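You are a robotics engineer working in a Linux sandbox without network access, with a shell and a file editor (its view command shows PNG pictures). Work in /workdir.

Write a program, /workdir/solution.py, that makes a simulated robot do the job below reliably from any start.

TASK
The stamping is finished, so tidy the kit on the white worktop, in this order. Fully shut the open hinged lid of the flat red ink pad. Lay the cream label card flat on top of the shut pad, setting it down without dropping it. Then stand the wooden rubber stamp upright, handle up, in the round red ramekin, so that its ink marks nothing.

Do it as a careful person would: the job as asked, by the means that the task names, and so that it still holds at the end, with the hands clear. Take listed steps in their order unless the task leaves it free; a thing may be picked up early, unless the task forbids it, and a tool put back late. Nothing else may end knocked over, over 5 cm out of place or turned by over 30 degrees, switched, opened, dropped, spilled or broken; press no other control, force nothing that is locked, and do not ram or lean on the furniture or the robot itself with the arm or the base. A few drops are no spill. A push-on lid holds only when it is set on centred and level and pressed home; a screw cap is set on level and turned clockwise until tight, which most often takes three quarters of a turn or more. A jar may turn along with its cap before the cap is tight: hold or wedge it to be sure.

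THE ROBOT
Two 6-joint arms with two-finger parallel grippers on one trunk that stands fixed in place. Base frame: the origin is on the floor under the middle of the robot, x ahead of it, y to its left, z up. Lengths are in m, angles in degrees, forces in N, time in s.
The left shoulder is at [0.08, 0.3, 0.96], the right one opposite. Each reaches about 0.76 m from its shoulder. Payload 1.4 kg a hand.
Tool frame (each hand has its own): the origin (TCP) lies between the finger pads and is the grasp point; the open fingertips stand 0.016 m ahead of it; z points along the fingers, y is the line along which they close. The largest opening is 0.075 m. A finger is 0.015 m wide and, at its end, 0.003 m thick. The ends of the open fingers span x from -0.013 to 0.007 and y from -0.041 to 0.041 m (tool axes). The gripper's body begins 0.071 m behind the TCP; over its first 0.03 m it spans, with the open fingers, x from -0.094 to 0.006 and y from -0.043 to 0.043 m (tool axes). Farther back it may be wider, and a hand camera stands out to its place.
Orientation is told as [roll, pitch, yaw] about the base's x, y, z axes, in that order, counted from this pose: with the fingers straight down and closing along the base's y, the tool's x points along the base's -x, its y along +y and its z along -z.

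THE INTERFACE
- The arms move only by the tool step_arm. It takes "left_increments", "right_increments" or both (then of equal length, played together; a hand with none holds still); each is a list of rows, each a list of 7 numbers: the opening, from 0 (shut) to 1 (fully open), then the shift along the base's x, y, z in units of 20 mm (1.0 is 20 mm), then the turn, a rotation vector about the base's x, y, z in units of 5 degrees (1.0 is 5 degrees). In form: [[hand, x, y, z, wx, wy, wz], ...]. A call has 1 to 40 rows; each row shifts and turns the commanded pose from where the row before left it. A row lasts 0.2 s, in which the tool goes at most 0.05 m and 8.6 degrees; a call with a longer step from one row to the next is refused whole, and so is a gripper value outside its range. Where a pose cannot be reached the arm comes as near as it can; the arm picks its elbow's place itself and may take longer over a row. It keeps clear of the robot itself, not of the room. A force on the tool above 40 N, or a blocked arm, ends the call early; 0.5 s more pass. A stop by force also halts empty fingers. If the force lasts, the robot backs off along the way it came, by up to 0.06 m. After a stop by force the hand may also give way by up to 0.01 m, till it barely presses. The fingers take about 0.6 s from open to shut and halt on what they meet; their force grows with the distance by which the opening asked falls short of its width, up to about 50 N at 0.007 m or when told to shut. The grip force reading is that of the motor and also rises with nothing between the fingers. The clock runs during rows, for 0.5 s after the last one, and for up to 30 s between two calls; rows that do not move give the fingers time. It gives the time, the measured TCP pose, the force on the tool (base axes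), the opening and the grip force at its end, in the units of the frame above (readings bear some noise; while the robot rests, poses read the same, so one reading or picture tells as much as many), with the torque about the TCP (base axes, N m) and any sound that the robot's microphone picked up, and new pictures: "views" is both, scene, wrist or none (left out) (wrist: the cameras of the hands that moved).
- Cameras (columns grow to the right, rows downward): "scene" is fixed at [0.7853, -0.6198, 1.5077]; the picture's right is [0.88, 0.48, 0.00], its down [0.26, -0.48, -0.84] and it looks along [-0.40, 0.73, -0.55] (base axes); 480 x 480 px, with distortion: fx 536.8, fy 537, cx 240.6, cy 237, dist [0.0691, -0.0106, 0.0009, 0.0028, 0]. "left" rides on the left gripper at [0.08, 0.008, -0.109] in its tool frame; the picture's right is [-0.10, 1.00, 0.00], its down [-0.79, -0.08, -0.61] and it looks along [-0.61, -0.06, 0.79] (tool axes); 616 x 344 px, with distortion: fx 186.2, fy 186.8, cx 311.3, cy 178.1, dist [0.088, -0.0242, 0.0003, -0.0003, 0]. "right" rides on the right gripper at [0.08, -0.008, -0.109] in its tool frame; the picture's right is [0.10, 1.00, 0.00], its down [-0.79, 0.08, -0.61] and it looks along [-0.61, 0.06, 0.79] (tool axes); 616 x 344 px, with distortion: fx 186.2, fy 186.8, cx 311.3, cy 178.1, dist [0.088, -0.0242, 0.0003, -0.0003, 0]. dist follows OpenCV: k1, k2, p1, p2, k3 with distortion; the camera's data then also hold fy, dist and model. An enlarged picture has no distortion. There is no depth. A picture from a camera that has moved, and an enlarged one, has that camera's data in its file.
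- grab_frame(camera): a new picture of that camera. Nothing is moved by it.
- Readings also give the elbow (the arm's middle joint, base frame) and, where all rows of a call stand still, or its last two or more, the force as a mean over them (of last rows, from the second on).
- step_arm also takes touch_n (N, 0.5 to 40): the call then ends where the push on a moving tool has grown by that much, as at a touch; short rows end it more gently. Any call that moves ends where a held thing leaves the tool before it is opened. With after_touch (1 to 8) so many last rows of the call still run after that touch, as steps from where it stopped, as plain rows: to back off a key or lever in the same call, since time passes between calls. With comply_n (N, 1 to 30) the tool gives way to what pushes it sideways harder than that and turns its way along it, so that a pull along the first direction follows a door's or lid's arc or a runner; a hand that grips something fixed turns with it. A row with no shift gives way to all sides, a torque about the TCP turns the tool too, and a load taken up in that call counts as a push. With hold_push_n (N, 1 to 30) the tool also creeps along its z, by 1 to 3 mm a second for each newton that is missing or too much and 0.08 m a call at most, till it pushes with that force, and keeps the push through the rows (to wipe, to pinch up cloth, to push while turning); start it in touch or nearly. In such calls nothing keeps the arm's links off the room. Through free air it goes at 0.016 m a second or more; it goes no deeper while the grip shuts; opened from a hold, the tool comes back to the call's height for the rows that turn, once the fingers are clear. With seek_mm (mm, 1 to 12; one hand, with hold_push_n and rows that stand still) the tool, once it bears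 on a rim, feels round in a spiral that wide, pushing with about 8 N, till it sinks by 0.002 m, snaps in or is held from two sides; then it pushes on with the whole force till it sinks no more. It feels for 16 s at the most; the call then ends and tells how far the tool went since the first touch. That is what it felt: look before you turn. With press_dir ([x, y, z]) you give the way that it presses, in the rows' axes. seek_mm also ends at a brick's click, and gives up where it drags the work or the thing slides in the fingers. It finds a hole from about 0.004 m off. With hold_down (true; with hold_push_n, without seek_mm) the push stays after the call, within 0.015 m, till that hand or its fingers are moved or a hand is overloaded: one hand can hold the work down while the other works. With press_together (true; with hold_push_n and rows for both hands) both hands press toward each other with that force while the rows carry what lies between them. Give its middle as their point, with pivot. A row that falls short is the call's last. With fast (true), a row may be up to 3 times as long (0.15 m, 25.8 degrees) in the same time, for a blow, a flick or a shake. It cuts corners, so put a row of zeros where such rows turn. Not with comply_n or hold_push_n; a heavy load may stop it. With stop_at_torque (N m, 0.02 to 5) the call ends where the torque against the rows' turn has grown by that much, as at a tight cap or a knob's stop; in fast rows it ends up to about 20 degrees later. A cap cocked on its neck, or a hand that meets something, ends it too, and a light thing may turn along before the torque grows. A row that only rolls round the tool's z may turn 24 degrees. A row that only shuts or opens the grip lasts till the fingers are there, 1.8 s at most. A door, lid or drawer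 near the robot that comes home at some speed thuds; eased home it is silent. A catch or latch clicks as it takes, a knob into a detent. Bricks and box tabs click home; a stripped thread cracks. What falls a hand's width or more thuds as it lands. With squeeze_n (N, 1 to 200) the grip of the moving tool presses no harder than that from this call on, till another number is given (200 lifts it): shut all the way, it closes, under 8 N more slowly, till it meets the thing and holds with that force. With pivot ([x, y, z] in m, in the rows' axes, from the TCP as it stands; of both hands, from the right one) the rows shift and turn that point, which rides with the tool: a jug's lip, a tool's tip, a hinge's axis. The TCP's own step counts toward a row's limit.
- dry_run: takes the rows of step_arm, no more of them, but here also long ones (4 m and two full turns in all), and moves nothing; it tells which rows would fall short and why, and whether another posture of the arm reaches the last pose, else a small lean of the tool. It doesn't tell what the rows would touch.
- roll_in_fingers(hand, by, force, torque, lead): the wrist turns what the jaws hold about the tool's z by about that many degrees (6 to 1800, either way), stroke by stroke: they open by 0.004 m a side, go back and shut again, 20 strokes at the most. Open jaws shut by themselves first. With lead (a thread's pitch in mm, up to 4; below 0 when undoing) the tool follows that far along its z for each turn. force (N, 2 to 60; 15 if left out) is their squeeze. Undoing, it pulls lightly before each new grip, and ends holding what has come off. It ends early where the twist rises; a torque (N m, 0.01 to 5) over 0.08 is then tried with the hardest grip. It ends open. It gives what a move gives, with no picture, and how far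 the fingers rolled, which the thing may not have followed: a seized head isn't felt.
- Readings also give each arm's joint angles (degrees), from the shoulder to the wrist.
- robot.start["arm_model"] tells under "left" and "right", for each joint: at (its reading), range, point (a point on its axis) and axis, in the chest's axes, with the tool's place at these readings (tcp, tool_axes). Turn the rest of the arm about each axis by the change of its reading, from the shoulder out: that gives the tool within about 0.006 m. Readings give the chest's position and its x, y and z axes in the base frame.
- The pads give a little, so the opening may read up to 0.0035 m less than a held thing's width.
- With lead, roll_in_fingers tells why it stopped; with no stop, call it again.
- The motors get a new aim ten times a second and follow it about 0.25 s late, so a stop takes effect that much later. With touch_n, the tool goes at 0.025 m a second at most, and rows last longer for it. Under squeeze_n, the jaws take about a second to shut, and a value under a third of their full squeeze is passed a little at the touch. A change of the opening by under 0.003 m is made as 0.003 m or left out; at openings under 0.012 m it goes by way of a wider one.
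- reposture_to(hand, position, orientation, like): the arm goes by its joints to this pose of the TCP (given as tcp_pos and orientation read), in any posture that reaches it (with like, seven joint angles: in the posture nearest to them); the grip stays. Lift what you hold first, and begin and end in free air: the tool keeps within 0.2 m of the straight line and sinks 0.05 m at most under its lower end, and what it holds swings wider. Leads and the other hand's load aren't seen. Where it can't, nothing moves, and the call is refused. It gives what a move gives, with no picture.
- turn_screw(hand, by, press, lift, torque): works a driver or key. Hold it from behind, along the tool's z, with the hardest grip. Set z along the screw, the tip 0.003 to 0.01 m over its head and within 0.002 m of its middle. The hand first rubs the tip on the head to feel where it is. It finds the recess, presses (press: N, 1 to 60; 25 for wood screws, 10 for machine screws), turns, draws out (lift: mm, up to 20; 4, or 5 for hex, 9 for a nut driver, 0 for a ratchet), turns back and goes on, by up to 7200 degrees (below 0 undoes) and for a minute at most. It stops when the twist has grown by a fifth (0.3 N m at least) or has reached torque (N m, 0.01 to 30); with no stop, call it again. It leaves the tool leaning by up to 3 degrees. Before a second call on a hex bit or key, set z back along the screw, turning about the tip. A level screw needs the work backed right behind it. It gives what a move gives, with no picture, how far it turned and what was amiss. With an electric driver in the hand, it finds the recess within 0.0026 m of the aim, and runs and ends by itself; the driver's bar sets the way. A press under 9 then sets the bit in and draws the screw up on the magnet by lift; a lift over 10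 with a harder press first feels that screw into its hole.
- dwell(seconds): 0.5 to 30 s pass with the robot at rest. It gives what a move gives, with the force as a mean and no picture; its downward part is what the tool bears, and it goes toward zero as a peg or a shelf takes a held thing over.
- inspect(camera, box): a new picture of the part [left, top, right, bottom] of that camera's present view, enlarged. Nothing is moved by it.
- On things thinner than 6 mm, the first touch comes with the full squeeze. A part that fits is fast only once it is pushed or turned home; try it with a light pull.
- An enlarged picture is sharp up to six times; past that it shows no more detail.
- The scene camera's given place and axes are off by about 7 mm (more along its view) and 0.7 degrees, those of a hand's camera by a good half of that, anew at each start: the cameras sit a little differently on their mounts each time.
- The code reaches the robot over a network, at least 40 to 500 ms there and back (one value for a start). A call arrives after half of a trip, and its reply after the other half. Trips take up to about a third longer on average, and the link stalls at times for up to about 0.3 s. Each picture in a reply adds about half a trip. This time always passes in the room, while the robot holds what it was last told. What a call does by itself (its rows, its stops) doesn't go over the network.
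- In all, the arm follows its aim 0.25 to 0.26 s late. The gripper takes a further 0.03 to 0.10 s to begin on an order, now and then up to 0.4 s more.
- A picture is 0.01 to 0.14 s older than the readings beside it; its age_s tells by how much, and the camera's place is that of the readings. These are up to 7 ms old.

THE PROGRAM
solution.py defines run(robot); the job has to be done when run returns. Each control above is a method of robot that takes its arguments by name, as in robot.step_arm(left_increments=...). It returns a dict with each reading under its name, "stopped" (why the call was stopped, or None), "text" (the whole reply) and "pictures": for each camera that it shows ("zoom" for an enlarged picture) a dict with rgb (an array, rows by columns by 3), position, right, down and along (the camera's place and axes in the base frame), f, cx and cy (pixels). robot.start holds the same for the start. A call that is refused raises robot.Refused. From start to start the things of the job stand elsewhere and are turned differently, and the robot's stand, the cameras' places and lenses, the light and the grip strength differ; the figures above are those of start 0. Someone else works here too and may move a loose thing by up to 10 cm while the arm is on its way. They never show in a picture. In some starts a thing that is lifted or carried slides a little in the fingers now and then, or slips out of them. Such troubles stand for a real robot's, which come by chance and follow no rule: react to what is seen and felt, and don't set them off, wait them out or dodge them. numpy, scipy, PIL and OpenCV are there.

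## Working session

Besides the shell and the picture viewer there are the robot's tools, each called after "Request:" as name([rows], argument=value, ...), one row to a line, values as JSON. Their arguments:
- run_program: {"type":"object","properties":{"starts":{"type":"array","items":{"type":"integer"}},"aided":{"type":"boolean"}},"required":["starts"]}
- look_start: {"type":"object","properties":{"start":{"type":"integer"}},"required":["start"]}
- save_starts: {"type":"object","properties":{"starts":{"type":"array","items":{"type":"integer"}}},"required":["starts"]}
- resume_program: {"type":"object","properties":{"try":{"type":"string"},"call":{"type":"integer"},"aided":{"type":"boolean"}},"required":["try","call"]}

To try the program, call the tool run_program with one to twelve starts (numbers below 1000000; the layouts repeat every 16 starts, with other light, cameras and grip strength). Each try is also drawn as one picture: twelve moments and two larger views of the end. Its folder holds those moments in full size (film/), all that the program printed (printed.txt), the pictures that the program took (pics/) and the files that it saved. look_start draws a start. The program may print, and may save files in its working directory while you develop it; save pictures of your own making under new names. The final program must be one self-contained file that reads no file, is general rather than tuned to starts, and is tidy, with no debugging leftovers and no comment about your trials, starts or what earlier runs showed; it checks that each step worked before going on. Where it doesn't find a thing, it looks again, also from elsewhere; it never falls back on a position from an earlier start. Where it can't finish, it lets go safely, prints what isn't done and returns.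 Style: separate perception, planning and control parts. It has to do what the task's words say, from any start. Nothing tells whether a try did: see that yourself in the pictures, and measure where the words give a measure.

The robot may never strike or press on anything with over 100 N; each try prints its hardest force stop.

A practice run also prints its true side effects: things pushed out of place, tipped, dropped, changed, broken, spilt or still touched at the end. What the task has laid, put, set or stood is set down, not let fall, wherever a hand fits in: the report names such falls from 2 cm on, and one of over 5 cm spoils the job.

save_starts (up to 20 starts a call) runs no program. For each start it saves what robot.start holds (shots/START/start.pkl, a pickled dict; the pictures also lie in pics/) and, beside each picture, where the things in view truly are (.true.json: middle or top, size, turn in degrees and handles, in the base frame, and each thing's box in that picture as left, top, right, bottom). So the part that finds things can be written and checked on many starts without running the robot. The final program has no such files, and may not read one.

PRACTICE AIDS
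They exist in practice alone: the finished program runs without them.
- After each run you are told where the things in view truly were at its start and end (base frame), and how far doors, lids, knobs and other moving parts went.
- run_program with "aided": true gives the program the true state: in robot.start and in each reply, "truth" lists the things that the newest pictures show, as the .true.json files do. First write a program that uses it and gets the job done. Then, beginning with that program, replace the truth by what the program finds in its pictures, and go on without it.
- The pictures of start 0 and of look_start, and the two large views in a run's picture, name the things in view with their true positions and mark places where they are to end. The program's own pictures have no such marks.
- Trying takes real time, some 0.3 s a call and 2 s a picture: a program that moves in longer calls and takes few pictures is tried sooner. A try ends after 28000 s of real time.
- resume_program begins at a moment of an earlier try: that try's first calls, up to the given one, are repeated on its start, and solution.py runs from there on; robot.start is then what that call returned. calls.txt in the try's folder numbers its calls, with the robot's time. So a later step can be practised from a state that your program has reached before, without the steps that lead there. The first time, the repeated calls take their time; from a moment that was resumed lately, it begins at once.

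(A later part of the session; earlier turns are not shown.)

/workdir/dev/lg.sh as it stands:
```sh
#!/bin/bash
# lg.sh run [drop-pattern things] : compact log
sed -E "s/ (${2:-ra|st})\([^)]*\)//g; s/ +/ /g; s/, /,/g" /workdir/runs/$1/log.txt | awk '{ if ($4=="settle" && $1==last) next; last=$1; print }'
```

```bash
cd /workdir/dev; ./lg.sh 013_start2 'ra|st' | sed -n '/tip_lid\|press_lid/,/pinch_card/p' | sed -E 's/want //; s/moved/m/' | cut -c1-130 | head -90
```

```text
== press_lid 21
 v022 sc saw prsce m E pa(422,148,-0,y108,t0) ca(460,35,-0,y84,t0) lid-4.8 e330
 v023 ri saw prsc- m E pa(422,149,-0,y109,t0) ca(460,35,-0,y84,t0) lid92.6 e330
 24 43s l travel tip[322,309,261] err[0.3,0.8,2.4] w74.9 T pa(418,147,0,y108,t0) ca(457,34,1,y84,t0) lid92.2
 25 47s r travel tip[382,139,119] err[1.8,1.2,0.7] w0.0 T pa(418,147,0,y108,t0) ca(457,34,1,y84,t0) lid92.2
 v026 ri saw prs-- p m E pa(422,150,-0,y109,t0) ca(460,35,0,y84,t0) lid92.2 e330
== tip_lid 26
 v027 sc saw prsce m E pa(422,149,0,y109,t0) ca(460,35,0,y84,t0) lid92.0 e330
 v028 le saw prsc- m E pa(422,149,-0,y108,t0) ca(460,35,0,y84,t0) lid92.1 e331
 29 52s r travel tip[309,-195,259] err[-0.9,-0.4,-0.4] w74.9 T pa(418,147,0,y108,t0) ca(457,34,1,y84,t0) lid92.2
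 30 54s l travel tip[331,135,131] err[-0.3,1.7,2.9] w0.0 T pa(418,147,0,y108,t0) ca(457,34,1,y84,t0) lid92.2
 v031 le saw pr-c- p m E pa(421,150,0,y108,t0) ca(459,36,0,y84,t0) lid92.1 e329
 32 56s l glide tip[351,127,87] err[1.7,1.4,0.2] w0.0 T pa(418,147,0,y108,t0) ca(457,34,1,y84,t0) lid92.2
 33 61s l brush tip[431,151,48] err[0.4,-2.0,0.0] w0.0 T pa(505,153,0,y103,t0) ca(457,34,1,y84,t0) lid95.6
 34 62s l glide tip[429,152,74] err[-1.4,-1.1,-3.6] w0.0 T pa(505,153,0,y103,t0) ca(457,34,1,y84,t0) lid95.6
 v035 le saw pr-c- p m p E pa(508,155,0,y102,t0) ca(459,36,-0,y84,t0) lid97.5 e329
 v037 le saw pr--- p m E pa(508,156,0,y102,t0) ca(459,36,-0,y84,t0) lid97.9 e329
== tip_lid 37
 v038 sc saw prsce m E pa(508,155,0,y102,t0) ca(459,36,-0,y84,t0) lid97.1 e329
 v039 ri saw prsc- m E pa(508,155,0,y102,t0) ca(459,36,-0,y84,t0) lid96.8 e329
 40 68s l travel tip[407,143,125] err[-0.7,-1.2,0.1] w0.0 T pa(505,153,0,y103,t0) ca(457,34,1,y84,t0) lid95.6
 v041 le saw pr-c- p m E pa(507,155,0,y102,t0) ca(459,36,-0,y84,t0) lid96.6 e329
 42 70s l glide tip[428,137,83] err[0.2,-0.7,-0.9] w0.0 T pa(505,153,0,y103,t0) ca(457,34,1,y84,t0) lid95.6
 43 75s l brush tip[517,157,49] err[-0.1,0.2,1.3] w0.0 T pa(505,153,0,y103,t0) ca(457,34,1,y84,t0) lid3.6
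 44 76s l glide tip[516,158,75] err[-1.1,0.6,-2.6] w0.0 T pa(505,153,0,y103,t0) ca(457,34,1,y84,t0) lid3.6
 v045 le saw pr-c- p m E pa(506,155,0,y103,t0) ca(458,35,-0,y84,t0) lid3.4 e329
== press_lid 45
 v046 sc saw pr-ce m E pa(506,154,0,y103,t0) ca(458,36,-0,y84,t0) lid3.7 e329
 v047 ri saw prsc- m E pa(506,154,0,y103,t0) ca(458,36,-0,y84,t0) lid3.7 e329
 48 79s l travel tip[528,159,79] err[0.1,1.4,2.4] w0.0 T pa(505,153,0,y103,t0) ca(457,34,1,y84,t0) lid3.6
 v049 le saw pr-c- p m E pa(505,155,0,y103,t0) ca(458,36,-0,y84,t0) lid3.6 e328
 50 81s l glide tip[527,160,28] err[-0.2,1.7,-2.5] w0.0 T pa(505,153,0,y103,t0) ca(457,34,1,y84,t0) lid3.6
 54 84s l settle tip[528,157,31] err[1.0,-0.8,0.4] w0.0 T pa(505,153,0,y103,t0) ca(457,34,1,y84,t0) lid3.6
 55 86s l press tip[529,158,23] err[1.3,-0.1,-1.4] w0.0 T pa(505,153,0,y103,t0) ca(457,34,1,y84,t0) lid2.4
 56 87s l press tip[530,158,21] err[2.7,0.1,-3.5] w0.0 T pa(507,152,0,y103,t0) ca(457,34,1,y84,t0) lid1.2
 !! 57 click None
 57 88s l press tip[529,158,19] err[1.6,0.3,-5.6] w0.0 T pa(507,152,0,y103,t0) ca(457,34,1,y84,t0) lid-0.0
 58 91s l glide tip[528,159,68] err[-1.3,0.7,-1.3] w0.0 T pa(506,153,0,y103,t0) ca(457,34,1,y84,t0) lid0.0
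 v059 le saw pr-c- p m E pa(507,152,-0,y103,t0) ca(458,36,-0,y84,t0) lid0.8 e329
== drag_card 59
 v060 sc saw prsce m E pa(506,154,-0,y103,t0) ca(458,36,-0,y84,t0) lid-0.0 e328
 v061 ri saw prsc- m E pa(506,154,-0,y103,t0) ca(458,36,-0,y84,t0) lid-0.0 e328
 62 94s l travel tip[472,32,53] err[-0.9,-0.9,-2.2] w0.0 T pa(506,152,0,y103,t0) ca(457,34,1,y84,t0) lid0.0
 v063 le saw p--ce c m E pa(505,154,-0,y103,t0) ca(457,36,0,y84,t0) lid-0.0 e328
 64 96s l glide tip[471,32,10] err[-1.6,-1.0,0.1] w0.0 T pa(506,152,0,y103,t0) ca(457,34,1,y84,t0) lid0.0
 65 98s l press tip[470,34,5] err[-2.5,0.6,-0.3] w0.0 T pa(505,152,0,y103,t0) ca(457,34,1,y84,t0) lid-0.0
 68 104s l slide tip[349,20,6] err[5.1,3.8,0.4] w0.0 T pa(505,152,0,y103,t0) ca(359,24,1,y84,t0) lid0.0
 69 105s l glide tip[352,19,59] err[2.9,-1.0,3.8] w0.0 T pa(505,152,0,y103,t0) ca(359,24,1,y84,t0) lid0.0
 v070 le saw p--c- c m E pa(505,154,-0,y103,t0) ca(359,26,0,y84,t0) lid-0.0 e328
== drag_card 70
 v071 sc saw prsce m E pa(504,154,0,y103,t0) ca(359,26,0,y84,t0) lid-0.0 e328
 v072 ri saw pr-c- m E pa(504,154,0,y103,t0) ca(359,27,0,y84,t0) lid-0.0 e328
 73 108s l travel tip[372,24,50] err[-1.9,0.2,-5.0] w0.0 T pa(504,152,0,y103,t0) ca(359,24,1,y84,t0) lid0.0
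 v074 le saw p--c- c m E pa(505,154,0,y103,t0) ca(359,26,0,y84,t0) lid-0.0 e328
 75 110s l glide tip[374,24,11] err[-0.4,0.5,0.2] w0.0 T pa(504,152,0,y103,t0) ca(359,24,1,y84,t0) lid0.0
 76 111s l press tip[373,25,5] err[-1.1,1.2,-0.3] w0.0 T pa(504,152,0,y103,t0) ca(359,24,1,y84,t0) lid0.0
 80 115s l slide tip[350,25,6] err[1.8,5.6,0.2] w0.0 T pa(504,152,0,y103,t0) ca(344,26,1,y85,t0) lid-0.0
 81 117s l glide tip[350,26,59] err[0.3,1.1,3.4] w0.0 T pa(504,152,0,y103,t0) ca(343,26,1,y85,t0) lid0.0
 v082 le saw p--c- c m E pa(504,154,0,y103,t0) ca(343,28,0,y85,t0) lid-0.0 e328
== drag_card 82
 v083 sc saw prsce m E pa(504,154,0,y103,t0) ca(344,29,0,y85,t0) lid-0.0 e328
 v084 ri saw pr-c- m E pa(504,154,0,y103,t0) ca(344,29,0,y85,t0) lid-0.0 e328
 85 120s l travel tip[359,26,56] err[0.0,0.1,0.0] w0.0 T pa(503,152,0,y103,t0) ca(343,26,1,y85,t0) lid-0.0
 v086 le saw p--c- c m E pa(504,154,0,y103,t0) ca(344,29,0,y85,t0) lid-0.0 e328
 87 122s l glide tip[358,26,9] err[-0.5,0.2,-1.4] w0.0 T pa(503,152,0,y103,t0) ca(343,26,1,y85,t0) lid0.0
 88 123s l press tip[357,28,5] err[-1.3,1.8,-0.5] w0.0 T pa(503,152,0,y103,t0) ca(343,26,1,y85,t0) lid0.0
 91 126s l slide tip[350,28,6] err[3.4,2.6,0.4] w0.0 T pa(503,152,0,y103,t0) ca(339,28,1,y85,t0) lid-0.0
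 92 128s l glide tip[351,28,58] err[1.4,-0.4,1.9] w0.0 T pa(503,152,0,y103,t0) ca(338,28,1,y85,t0) lid0.0
 v093 le saw p--c- c m E pa(504,154,0,y103,t0) ca(338,31,0,y85,t0) lid-0.0 e328
== pinch_card 93
```

```bash
cd /workdir/dev; cat rp.py ev.py; cat build.sh sub.py; sed -n '/def way(/,/def way_with/p' ../src/30_planning.py
```

```text
# replay helper: views(run) yields (call number, View, sought, eyes restored to the logged belief before that view)
from vis import *
from rd import read
def views(run):
    L=read(run); n=0; pic=None
    for k,kw,rep in L:
        if k=='start': start=rep; continue
        if k!='before':
            n+=1
            if k=='grab_frame': pic=rep['pictures'][kw['camera']]
            if k=='inspect': pic=rep['pictures']['zoom']
            continue
        def make(kw=kw,rep=rep,pic=pic):
            eyes=Eyes(Fake(start)); b=eyes.belief
            b.state,b.covariance,b.slots,b.readings=rep['state'].copy(),rep['cov'].copy(),dict(rep['slots']),dict(rep['readings'])
            b.things={m:Thing(**t) for m,t in rep['things'].items()}
            return eyes,View(kw['camera'],pic),kw['sought']
        yield n,make
def at(run,n):
    return next(m for k,m in views(run) if k==n)()
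def est(b):
    o=''
    for n in THINGS:
        if n in b.things:
            p=b.pose(n); o+=f" {n[:2]}({p[0,3]*1000:.0f},{p[1,3]*1000:.0f},{p[2,3]*1000:.0f},y{yaw_of(p):.0f},t{tilt_of(p):.0f})"
    if 'pad' in b.things: o+=f" lid{b.angle('pad'):.1f}"
    if 'edge' in b.things: o+=f" e{b.place('edge')[0]*1000:.0f}"
    return o
def tries(eyes,view,name):
    for g in eyes._guesses(view,name):
        eyes.belief.expect('guess',*g); f=eyes._fit(view,name,'guess')
        cam=eyes.belief.camera(view.camera,view.given)
        s=f"  guess {(g[0][:3,3]*1000).round()} y{yaw_of(g[0]):.0f} a{g[1]}"
        if f: p=cam@f.pose; s+=f" -> {(p[:3,3]*1000).round()} y{yaw_of(p):.0f} t{tilt_of(p):.0f} a{f.angle:.0f} agr {f.agreement:.2f} cov {f.coverage:.2f} misfit {eyes.belief.misfits(view,{'guess':f})}"
        print(s)
def picture(eyes,view,name,slot='guess',zoom=5,f=None):
    "fit + per point status crop; green agree, yellow hidden, blue not found, magenta found elsewhere"
    f=f or eyes._fit(view,name,slot); sh=SHAPES[name]
    l=sh.outline(view,f.pose,f.angle); sc=view.pixels_per_mm(apply(f.pose,l.points))
    shift,found=view.edges(sh,l,int(max(3,2*sc))); hid=view.hides(sh,l); ok=found&(abs(shift)<2.5*np.hypot(.4,.35*sc)+.3)
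    lo=np.clip(l.pixels.min(0)-15,0,None).astype(int); hi=np.minimum(l.pixels.max(0)+15,view.size).astype(int)
    zoom=min(zoom,500/(hi-lo).max())
    ims=[]
    for im in (view.rgb[...,::-1],cv2.cvtColor((view.colours[sh.colour]*255).clip(0,255).astype(np.uint8),cv2.COLOR_GRAY2BGR)):
        im=cv2.resize(im[lo[1]:hi[1],lo[0]:hi[0]],None,fx=zoom,fy=zoom,interpolation=cv2.INTER_CUBIC)
        for u,o,h,fo in zip((l.pixels-lo+.5)*zoom-.5,ok,hid,found):
            cv2.circle(im,(int(u[0]),int(u[1])),2,(0,200,0) if o else (0,255,255) if h else (255,0,255) if fo else (255,0,0),-1)
        ims.append(im)
    return ims
# replay all logged views of runs through the current perception; job-level expect() events are taken from the log
from rp import *
import multiprocessing as mp, glob, os
def replay(run,verbose=False,save=None):
    L=read(run); n=0; T={}; out=[]; stats=[]; miss=0; want=0; t0=time.time()
    for i,(k,kw,rep) in enumerate(L):
        if k=='start': eyes=Eyes(Fake(rep)); b=eyes.belief; T={t['name']:t for t in rep.get('truth',[])}; continue
        if k!='before':
            n+=1
            for t in rep.get('truth',[]): T[t['name']]=t
            if k=='step_arm':
                for s in SIDES: b.moved_to(s,read_pose(rep,s))
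            if k=='grab_frame': pic=rep['pictures'][kw['camera']]; eyes.cameras[kw['camera']]=pic
            if k=='inspect':
                pic=rep['pictures']['zoom']
                if i+1>=len(L) or L[i+1][0]!='before':
                    eyes._enlarged=lambda *a,v=View(kw['camera'],pic):v; eyes.measure_fingers(kw['camera'])
            continue
        old=Belief(L[0][2]); old.state,old.covariance,old.slots,old.readings=rep['state'],rep['cov'],rep['slots'],rep['readings']; old.things={m:Thing(**t) for m,t in rep['things'].items()}
        for m in THINGS:
            if m in old.things:
                s=old.slots[m]; th=old.things[m]
                if not old.state[s].any():
                    if th.holder and b.holder(m)==th.holder: b.unsettle(m)
                    elif th.holder: b.expect(m,b.hand(th.holder)@th.pose,th.angle,th.holder)
                    else: b.expect(m,th.pose,th.angle,None,th.askew)
        v=View(kw['camera'],pic); eyes.moved.clear(); seen=eyes.study(v,kw['sought'])
        if save and n in save: cv2.imwrite(f'/workdir/pics/e_{run}_{n}.png',draw(eyes,v,seen=seen))
        line=f"v{n:03d} {v.camera[:2]} saw {''.join(m[0] if m in seen else '-' for m in (*THINGS,'edge'))} want {''.join(m[0] for m in kw['sought'])} mv {''.join(m[0] for m in eyes.moved)}"; bad=False
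        if len(kw['sought'])<5: want+=len(kw['sought']); miss+=len(set(kw['sought'])-seen)
        for m in THINGS:
            if m in b.things and NAMES[m] in T:
                t=T[NAMES[m]]; e=(b.place(m)[:2]-t['centre'][:2])*1000
                line+=f" {m[:2]}({e[0]:.0f},{e[1]:.0f})"
                if m in seen and n>12:
                    stats.append(np.hypot(*e)); bad|=np.hypot(*e)>6
        if 'pad' in b.things: line+=f" lid{b.angle('pad'):.0f}"
        if verbose or bad or eyes.moved or n==13: out.append('   '+line)
    return f"{run}: mean err {np.mean(stats):.1f} p90 {np.percentile(stats,90):.1f} missed {miss}/{want} {time.time()-t0:.0f}s\n"+'\n'.join(out)
if __name__=='__main__':
    a=[x for x in sys.argv[1:] if x[0]!='-']; runs=sorted(os.path.basename(d) for p in a for d in glob.glob(f'/workdir/runs/{p}*'))
    save=[int(x[2:]) for x in sys.argv if x.startswith('-s')]
    cv2.setNumThreads(1)
    with mp.Pool(2) as P:
        for r in P.starmap(replay,[(r,'-v' in sys.argv,save) for r in runs]): print(r.split('\n')[0] if '-q' in sys.argv else r)
#!/bin/bash
# build.sh [extra files...]  -> solution.py
cd /workdir; cat src/*.py "$@" > solution.py; cat src/*.py > dev/prog.py; python3 -c "import ast;ast.parse(open('/workdir/solution.py').read())"
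def sub(f,a,b,cnt=1):
    f='/workdir/src/'+f if '/' not in f else f
    s=open(f).read(); assert s.count(a)>=1,(f,a); open(f,'w').write(s.replace(a,b,cnt))
    def way(self, goal, opening):
        """Joint waypoints that take the empty hand to a pose, lifting it as far as the way needs."""
        start, end = self.arm.joints(self.belief.readings[self.side]), self.joints(goal)

        def room(waypoints):
            steps = [a + (b - a) * share for a, b in zip([start, *waypoints], waypoints)
                     for share in np.linspace(0, 1, int(abs(b - a).max() / 4) + 2)[1:]]
            return min(self.room(self.belief.hand(self.side, self.arm.pose(q)), q, opening) for q in steps)

        wanted, best = min(1.5, 0.9 * room([start]), 0.9 * self.room(goal, end, opening)), (-np.inf, None)
        for lift in (0, 6, 12, 20, 30):
            raised = np.array([0, -lift, 0, 0, 0, 0])
            waypoints = [start + raised, end + raised, end] if lift else [end]
            best = max(best, (room(waypoints), waypoints), key=lambda way: way[0])
            if best[0] >= wanted:
                break
        return best[1]

    def way_with(self, load, grip, start, goal):
```

```bash
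cd /workdir/dev; cat mock.py; ./lg.sh 013_start2 'ra|st' | head -16 | cut -c1-130
```

```text
"""Crude offline stand-in: perfect arms, flat-shaded pictures, scripted physics. Smoke tests only."""
import sys,os,pickle,importlib.util,time; sys.path.insert(0,'/workdir/dev')
import numpy as np, cv2
from layouts import layout
spec=importlib.util.spec_from_file_location('solution','/workdir/solution.py'); S=importlib.util.module_from_spec(spec); sys.modules['solution']=S; spec.loader.exec_module(S)
globals().update({k:v for k,v in vars(S).items() if not k.startswith('_')})
NAMES={'pad':'ink pad','ramekin':'ramekin','stamp':'rubber stamp','card':'label card'}
COL={'pad':(150,45,45),'ramekin':(160,35,35),'stamp':(165,120,75),'card':(215,205,175)}
class Mock:
    class Refused(Exception): pass
    def __init__(s,n,events=None):
        s.start=pickle.load(open(f'/workdir/shots/{n}/start.pkl','rb')); T=layout(n); b=Belief(s.start); s.mounts=b.mounts; s.hand=dict(b.readings)
        s.P={k:standing((*T[m]['centre'][:2],.91),T[m]['yaw']) for k,m in NAMES.items()}; s.lid=92.2; s.edge=T['top drawer']['handles'][0][0]
        s.w={k:.075 for k in SIDES}; s.held=None; s.t=0; s.events=events or (lambda s:None); s.stop=None
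    def step_arm(s,**kw):
        side='left' if 'left_increments' in kw else 'right'; heard=None; s.stop=None; rows=kw[side+'_increments']; assert 1<=len(rows)<=40
        for r in rows:
            assert 0<=r[0]<=1 and np.linalg.norm(r[1:4])*.02<=.05 and np.linalg.norm(r[4:])*5<=8.6,r
            old=s.hand[side]; h=s.hand[side]=frame(rotation(np.array(r[4:])*5)@old[:3,:3],old[:3,3]+np.array(r[1:4])*.02); s.t+=.2
            tip=apply(h,TIP); w=r[0]*.075; loc=apply(inverse(s.P['pad']),tip)
            if w<.002 and not s.held:
                if s.lid>20 and abs(loc[0])<.06 and -.03<loc[1]<.01 and loc[2]<.07: s.lid=3.6
                if 0<s.lid<20 and (abs(loc[:2])<PAD_HALF+.01).all() and loc[2]<.018: s.lid=0; heard='click'
                c=s.P['card'][:3,3]
                if tip[2]<c[2]+.002 and c[2]<.915 and np.linalg.norm(tip[:2]-c[:2])<.05 and apply(old,TIP)[2]<c[2]-.003 and abs(h[2,3]-old[2,3])<.002: s.P['card']=shifted(s.P['card'],(h-old)[:3,3]*(1,1,0))
                if s.w[side]>=.002 and abs(h[2,1])>.8 and np.linalg.norm(tip-c)<.05:
                    f=level(h[:3,:3]); R=rotation(np.cross(UP,f)*20)@s.P['card'][:3,:3]; s.held=('card',side,inverse(h)@frame(R,tip+h[:3,2]*((c-tip)@f+.006)),.0008)
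            if w<.03 and not s.held and np.linalg.norm(h[:3,3]-apply(s.P['stamp'],UP*KNOB_HEIGHT))<.012: s.held=('stamp',side,inverse(h)@s.P['stamp'],.0297)
            if s.held and s.held[1]==side:
                n,_,g,ww=s.held; s.P[n]=h@g
                if w>ww+.003: s.drop()
                else: w=ww
            s.w[side]=w; s.events(s)
            if s.stop: break
        s.t+=.5; out={'stopped':s.stop,'time_s':s.t,'heard':heard,'truth':s.truth()}
        for k in SIDES:
            out[k+'_tcp_pos']=s.hand[k][:3,3]; out[k+'_orientation']=Rotation.from_matrix(s.hand[k][:3,:3]@FINGERS_DOWN).as_euler('xyz',degrees=True); out[k+'_grip_width']=s.w[k]
        return out
    def drop(s):
        n=s.held[0]; p=s.P[n]; p=frame(righting(p)@p[:3,:3],p[:3,3]); s.w[s.held[1]]=0; s.held=None; z=.91
        if n=='card' and (abs(apply(inverse(s.P['pad']),p[:3,3])[:2])<PAD_HALF).all(): z+=PAD_HEIGHT
        if n=='stamp' and np.linalg.norm((p-s.P['ramekin'])[:2,3])<.02: z+=RAMEKIN_FLOOR
        s.P[n]=standing((*p[:2,3],z),yaw_of(p))
    def truth(s):
        return [dict(name=m,centre=s.P[k][:3,3],foot_top_z=[s.P[k][2,3]],yaw=yaw_of(s.P[k]),tilt=tilt_of(s.P[k])) for k,m in NAMES.items()]+[dict(name='ink pad lid',now=s.lid)]
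    def picture(s,cam,box_=None):
        p=s.start['pictures'][cam]; C=camera_pose(p) if cam=='scene' else s.hand[cam]@s.mounts[cam]; H,W=p['rgb'].shape[:2]; f,cx,cy=p['f'],p['cx'],p['cy']
        if box_: k=W/(box_[2]-box_[0]); f,cx,cy=f*k,(cx-box_[0])*k,(cy-box_[1])*k
        im=np.full((H*2,W*2,3),90,np.uint8); Ci=inverse(C)
        def fill(pts,col):
            q=apply(Ci,pts)
            if q[:,2].min()>.01: cv2.fillConvexPoly(im,cv2.convexHull((((q[:,:2]/q[:,2:]*f+(cx,cy))*2+.5)*16).clip(-2e5,2e5).astype(np.int32)),col,cv2.LINE_8,4)
        for x in np.arange(s.edge,s.edge+.5,.05):
            for y in np.arange(-.5,.7,.1): fill(box((x,y,.91),(x+.05,y+.1,.91)),(205,205,205))
        for n in sorted(s.P,key=lambda n:(s.P[n][2,3]>.915 if n!='card' or s.P[n][2,3]>.915 else -1,-np.linalg.norm(s.P[n][:3,3]-C[:3,3]))):
            sh=SHAPES[n]
            for k,x in enumerate(sh.solids+([apply(lid_frame(s.lid),sh.lid)] if n=='pad' else [])):
                if not(n=='stamp' and k==0 and .915<s.P[n][2,3]<.94): fill(apply(s.P[n],x),COL[n])
            if n=='ramekin': fill(apply(s.P[n],sh.hole),(170,170,170))
        for k in SIDES:
            for sense,x in zip((1,-1),SHAPES['fingers'].solids): fill(apply(s.hand[k],x+(0,sense*(s.w[k]-.075)/2,0)),(45,45,45))
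        return dict(rgb=cv2.resize(im,(W,H),interpolation=cv2.INTER_AREA),position=C[:3,3],right=C[:3,0],down=C[:3,1],along=C[:3,2],f=f,cx=cx,cy=cy)
    def grab_frame(s,camera): return {'pictures':{camera:s.picture(camera)}}
    def inspect(s,camera,box): return {'pictures':{'zoom':s.picture(camera,box)}}
def go(n,events=None):
    os.makedirs('/tmp/mock',exist_ok=True); os.chdir('/tmp/mock'); os.system('rm -f /tmp/mock/*')
    m=Mock(n,events); S.run(m)
    print('   card',(apply(inverse(m.P['pad']),m.P['card'][:3,3])*1000).round(),'stamp',((m.P['stamp']-m.P['ramekin'])[:3,3]*1000).round(),'lid',m.lid)
if __name__=='__main__':
    for n in map(int,sys.argv[1:]): go(n)
 1 2s l travel tip[320,307,260] err[-1.6,-1.8,1.7] w74.9 T pa(418,147,0,y108,t0) ca(457,34,1,y84,t0) lid92.2
 3 5s r travel tip[309,-193,262] err[-1.6,1.4,2.8] w74.9 T pa(418,147,0,y108,t0) ca(457,34,1,y84,t0) lid92.2
 v005 sc saw prs-e want prsce moved E pa(427,136,-0,y108,t0) lid91.5 e335
 v006 le saw prs-- want prsce moved E pa(422,144,0,y108,t0) lid91.9 e330
 v007 ri saw prs-- want prsce moved E pa(422,146,0,y108,t0) lid91.8 e330
 8 10s l travel tip[350,268,195] err[1.0,-0.4,-1.5] w74.9 T pa(418,147,0,y108,t0) ca(457,34,1,y84,t0) lid92.2
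 v009 le saw prs-- want prsce moved E pa(420,146,0,y108,t0) lid91.9 e328
 10 14s l travel tip[471,136,177] err[0.7,-0.3,-1.3] w74.9 T pa(418,147,0,y108,t0) ca(457,34,1,y84,t0) lid92.2
 v011 le saw p--c- want prsce moved E pa(422,148,0,y108,t0) ca(459,35,0,y84,t0) lid92.0 e329
 12 21s l travel tip[482,262,178] err[1.1,3.6,-0.6] w74.9 T pa(418,147,0,y108,t0) ca(457,34,1,y84,t0) lid92.2
 v013 le saw -rs-- want prsce moved E pa(421,150,0,y108,t0) ca(458,36,0,y84,t0) lid92.0 e329
 14 25s l travel tip[320,308,260] err[-1.6,-0.6,0.6] w74.9 T pa(418,147,0,y108,t0) ca(457,34,1,y84,t0) lid92.2
 15 27s r travel tip[338,-34,175] err[1.4,-0.5,-1.8] w74.9 T pa(418,147,0,y108,t0) ca(457,34,1,y84,t0) lid92.2
 v016 ri saw prsc- want prsce moved E pa(422,150,0,y108,t0) ca(459,36,-0,y84,t0) lid91.9 e329
 17 31s r travel tip[439,28,171] err[-0.8,-0.4,0.5] w74.9 T pa(418,147,0,y108,t0) ca(457,34,1,y84,t0) lid92.2
 v018 ri saw prsc- want prsce moved E pa(423,149,-0,y108,t0) ca(461,36,-0,y85,t0) lid-5.8 e330
```

```bash
cd /workdir/dev; export OMP_NUM_THREADS=1 OPENBLAS_NUM_THREADS=1; cat creep.py; python creep.py 013 | cut -c1-400
```

```text
from rp import *
import glob
for d in sorted(sum([glob.glob(f'/workdir/runs/{p}*') for p in sys.argv[1:]],[])):
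    try: L=read(d.split('/')[-1])
    except Exception as ex: print(d,ex); continue
    T={}; rows=[]
    for e in L:
        rep=e[-1]
        if not isinstance(rep,dict) or 'truth' not in rep or 'time_s' not in rep: continue
        N={t['name']:t for t in rep['truth']}; T.update(N)
        if 'label card' in N and 'ink pad' in T:
            c,p=T['label card'],T['ink pad']
            if abs(c['centre'][2]-.9285)<.0015 and c['tilt']<1:
                P=standing((*p['centre'][:2],0),p['yaw']); C=inverse(P)@standing((*c['centre'][:2],0),c['yaw'])
                over=(abs(apply(C,BULK['card'])[:,:2])-(0.0545,.0365)).max(0)*1000
                rows.append((rep['time_s'],*(C[:2,3]*1000),wrapped(yaw_of(C),180),*over,*(np.array(p['centre'][:2])*1000)))
    print(d.split('/')[-1]); last=-99
    for r in rows:
        if r[0]-last>7 or r is rows[-1]: print('   t%.0f card in pad (%.1f,%.1f) yaw %.0f over(%.0f,%.0f) pad(%.0f,%.0f)'%r); last=r[0]
013_start1
   t143 card in pad (1.0,2.0) yaw -8 over(-8,-1) pad(595,60)
   t152 card in pad (1.0,9.0) yaw -7 over(-8,5) pad(595,60)
   t160 card in pad (1.0,11.0) yaw -7 over(-8,7) pad(595,60)
   t167 card in pad (1.0,13.0) yaw -7 over(-8,9) pad(595,60)
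   t175 card in pad (1.0,14.0) yaw -6 over(-8,9) pad(595,60)
   t185 card in pad (1.0,15.0) yaw -6 over(-8,10) pad(595,60)
   t196 card in pad (1.0,16.0) yaw -6 over(-8,11) pad(595,60)
   t206 card in pad (1.0,17.0) yaw -6 over(-8,12) pad(595,60)
   t216 card in pad (1.0,17.0) yaw -6 over(-8,12) pad(595,60)
   t224 card in pad (1.0,17.0) yaw -6 over(-8,12) pad(595,60)
   t234 card in pad (1.0,17.0) yaw -6 over(-8,12) pad(595,60)
   t237 card in pad (1.0,17.0) yaw -6 over(-8,12) pad(595,60)
013_start10
   t101 card in pad (2.6,-3.6) yaw 1 over(-9,-5) pad(611,142)
   t112 card in pad (2.2,5.4) yaw 1 over(-9,-3) pad(611,142)
   t120 card in pad (2.5,9.5) yaw 1 over(-9,1) pad(611,142)
   t128 card in pad (2.2,11.5) yaw 1 over(-9,3) pad(611,142)
   t135 card in pad (2.1,12.5) yaw 1 over(-9,4) pad(611,142)
   t144 card in pad (1.9,13.5) yaw 1 over(-10,5) pad(611,142)
   t150 card in pad (1.8,14.5) yaw 1 over(-10,6) pad(611,142)
013_start12
   t148 card in pad (-2.0,-2.5) yaw -42 over(-3,15) pad(611,-36)
   t156 card in pad (-0.9,3.5) yaw -39 over(-3,15) pad(611,-36)
   t165 card in pad (-0.8,6.7) yaw -37 over(-3,18) pad(611,-36)
   t173 card in pad (-0.7,9.8) yaw -35 over(-3,20) pad(611,-36)
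   t183 card in pad (0.0,11.7) yaw -34 over(-4,22) pad(611,-36)
   t191 card in pad (0.3,12.6) yaw -33 over(-4,22) pad(611,-36)
   t199 card in pad (0.3,12.6) yaw -33 over(-4,22) pad(611,-36)
   t208 card in pad (0.7,13.6) yaw -32 over(-3,23) pad(611,-36)
   t215 card in pad (0.7,13.6) yaw -32 over(-3,23) pad(611,-36)
   t224 card in pad (1.0,14.5) yaw -31 over(-3,23) pad(611,-36)
   t234 card in pad (1.0,14.5) yaw -31 over(-3,23) pad(611,-36)
   t242 card in pad (1.0,14.5) yaw -31 over(-3,23) pad(611,-36)
   t253 card in pad (1.0,14.5) yaw -31 over(-3,23) pad(611,-36)
013_start15
   t103 card in pad (0.8,-5.8) yaw 8 over(-8,2) pad(566,132)
   t115 card in pad (0.1,7.8) yaw 5 over(-10,2) pad(566,132)
   t123 card in pad (-0.2,11.4) yaw 4 over(-10,5) pad(566,132)
   t133 card in pad (0.1,14.2) yaw 4 over(-10,8) pad(566,132)
   t140 card in pad (0.1,14.2) yaw 4 over(-10,8) pad(566,132)
   t150 card in pad (0.2,15.6) yaw 4 over(-10,10) pad(566,132)
   t156 card in pad (-0.4,16.4) yaw 4 over(-10,10) pad(566,132)
013_start2
   t156 card in pad (1.3,-7.5) yaw 4 over(-9,1) pad(500,151)
   t167 card in pad (1.3,5.8) yaw 4 over(-9,-0) pad(501,151)
   t175 card in pad (2.2,9.7) yaw 3 over(-8,3) pad(501,151)
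   t183 card in pad (1.7,11.9) yaw 3 over(-9,5) pad(501,151)
   t190 card in pad (1.9,12.9) yaw 3 over(-9,6) pad(501,151)
   t198 card in pad (2.2,13.9) yaw 3 over(-8,7) pad(501,151)
   t206 card in pad (1.4,15.1) yaw 3 over(-9,8) pad(501,151)
   t212 card in pad (1.4,15.1) yaw 3 over(-9,8) pad(501,151)
013_start3
013_start8
   t116 card in pad (2.3,7.7) yaw -2 over(-9,0) pad(593,343)
   t128 card in pad (2.2,12.8) yaw -2 over(-9,5) pad(592,344)
   t136 card in pad (1.9,13.8) yaw -1 over(-10,6) pad(592,344)
   t144 card in pad (2.7,15.0) yaw -1 over(-9,7) pad(592,344)
   t152 card in pad (2.5,16.0) yaw -1 over(-9,8) pad(592,344)
   t161 card in pad (2.5,16.0) yaw -1 over(-9,8) pad(592,344)
   t171 card in pad (2.2,16.9) yaw -1 over(-9,9) pad(592,344)
   t179 card in pad (2.2,16.9) yaw -1 over(-9,9) pad(592,344)
   t188 card in pad (2.2,16.9) yaw -1 over(-9,9) pad(592,344)
   t196 card in pad (2.0,17.9) yaw -1 over(-10,10) pad(592,344)
   t205 card in pad (2.0,17.9) yaw -1 over(-10,10) pad(592,344)
   t214 card in pad (2.0,17.9) yaw -1 over(-10,10) pad(592,344)
   t223 card in pad (2.0,17.9) yaw -1 over(-10,10) pad(592,344)
   t233 card in pad (2.0,17.9) yaw -1 over(-10,10) pad(592,344)
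   t241 card in pad (2.0,17.9) yaw -1 over(-10,10) pad(592,344)
   t243 card in pad (2.0,17.9) yaw -1 over(-10,10) pad(592,344)
013_start9
   t158 card in pad (-1.7,11.1) yaw 11 over(-6,10) pad(581,147)
   t168 card in pad (-1.4,13.3) yaw 10 over(-6,11) pad(581,147)
   t176 card in pad (-1.7,14.2) yaw 10 over(-6,12) pad(581,147)
   t185 card in pad (-2.0,15.2) yaw 10 over(-6,13) pad(581,147)
   t192 card in pad (-2.4,16.1) yaw 9 over(-6,13) pad(581,147)
   t201 card in pad (-1.4,16.4) yaw 9 over(-7,14) pad(581,147)
   t209 card in pad (-1.4,16.4) yaw 9 over(-7,14) pad(581,147)
   t217 card in pad (-1.8,17.4) yaw 9 over(-6,15) pad(581,147)
   t224 card in pad (-1.8,17.4) yaw 9 over(-6,15) pad(581,147)
   t232 card in pad (-1.8,17.4) yaw 9 over(-6,15) pad(581,147)
   t240 card in pad (-1.8,17.4) yaw 9 over(-6,15) pad(581,147)
   t249 card in pad (-1.8,17.4) yaw 9 over(-6,15) pad(581,147)
```

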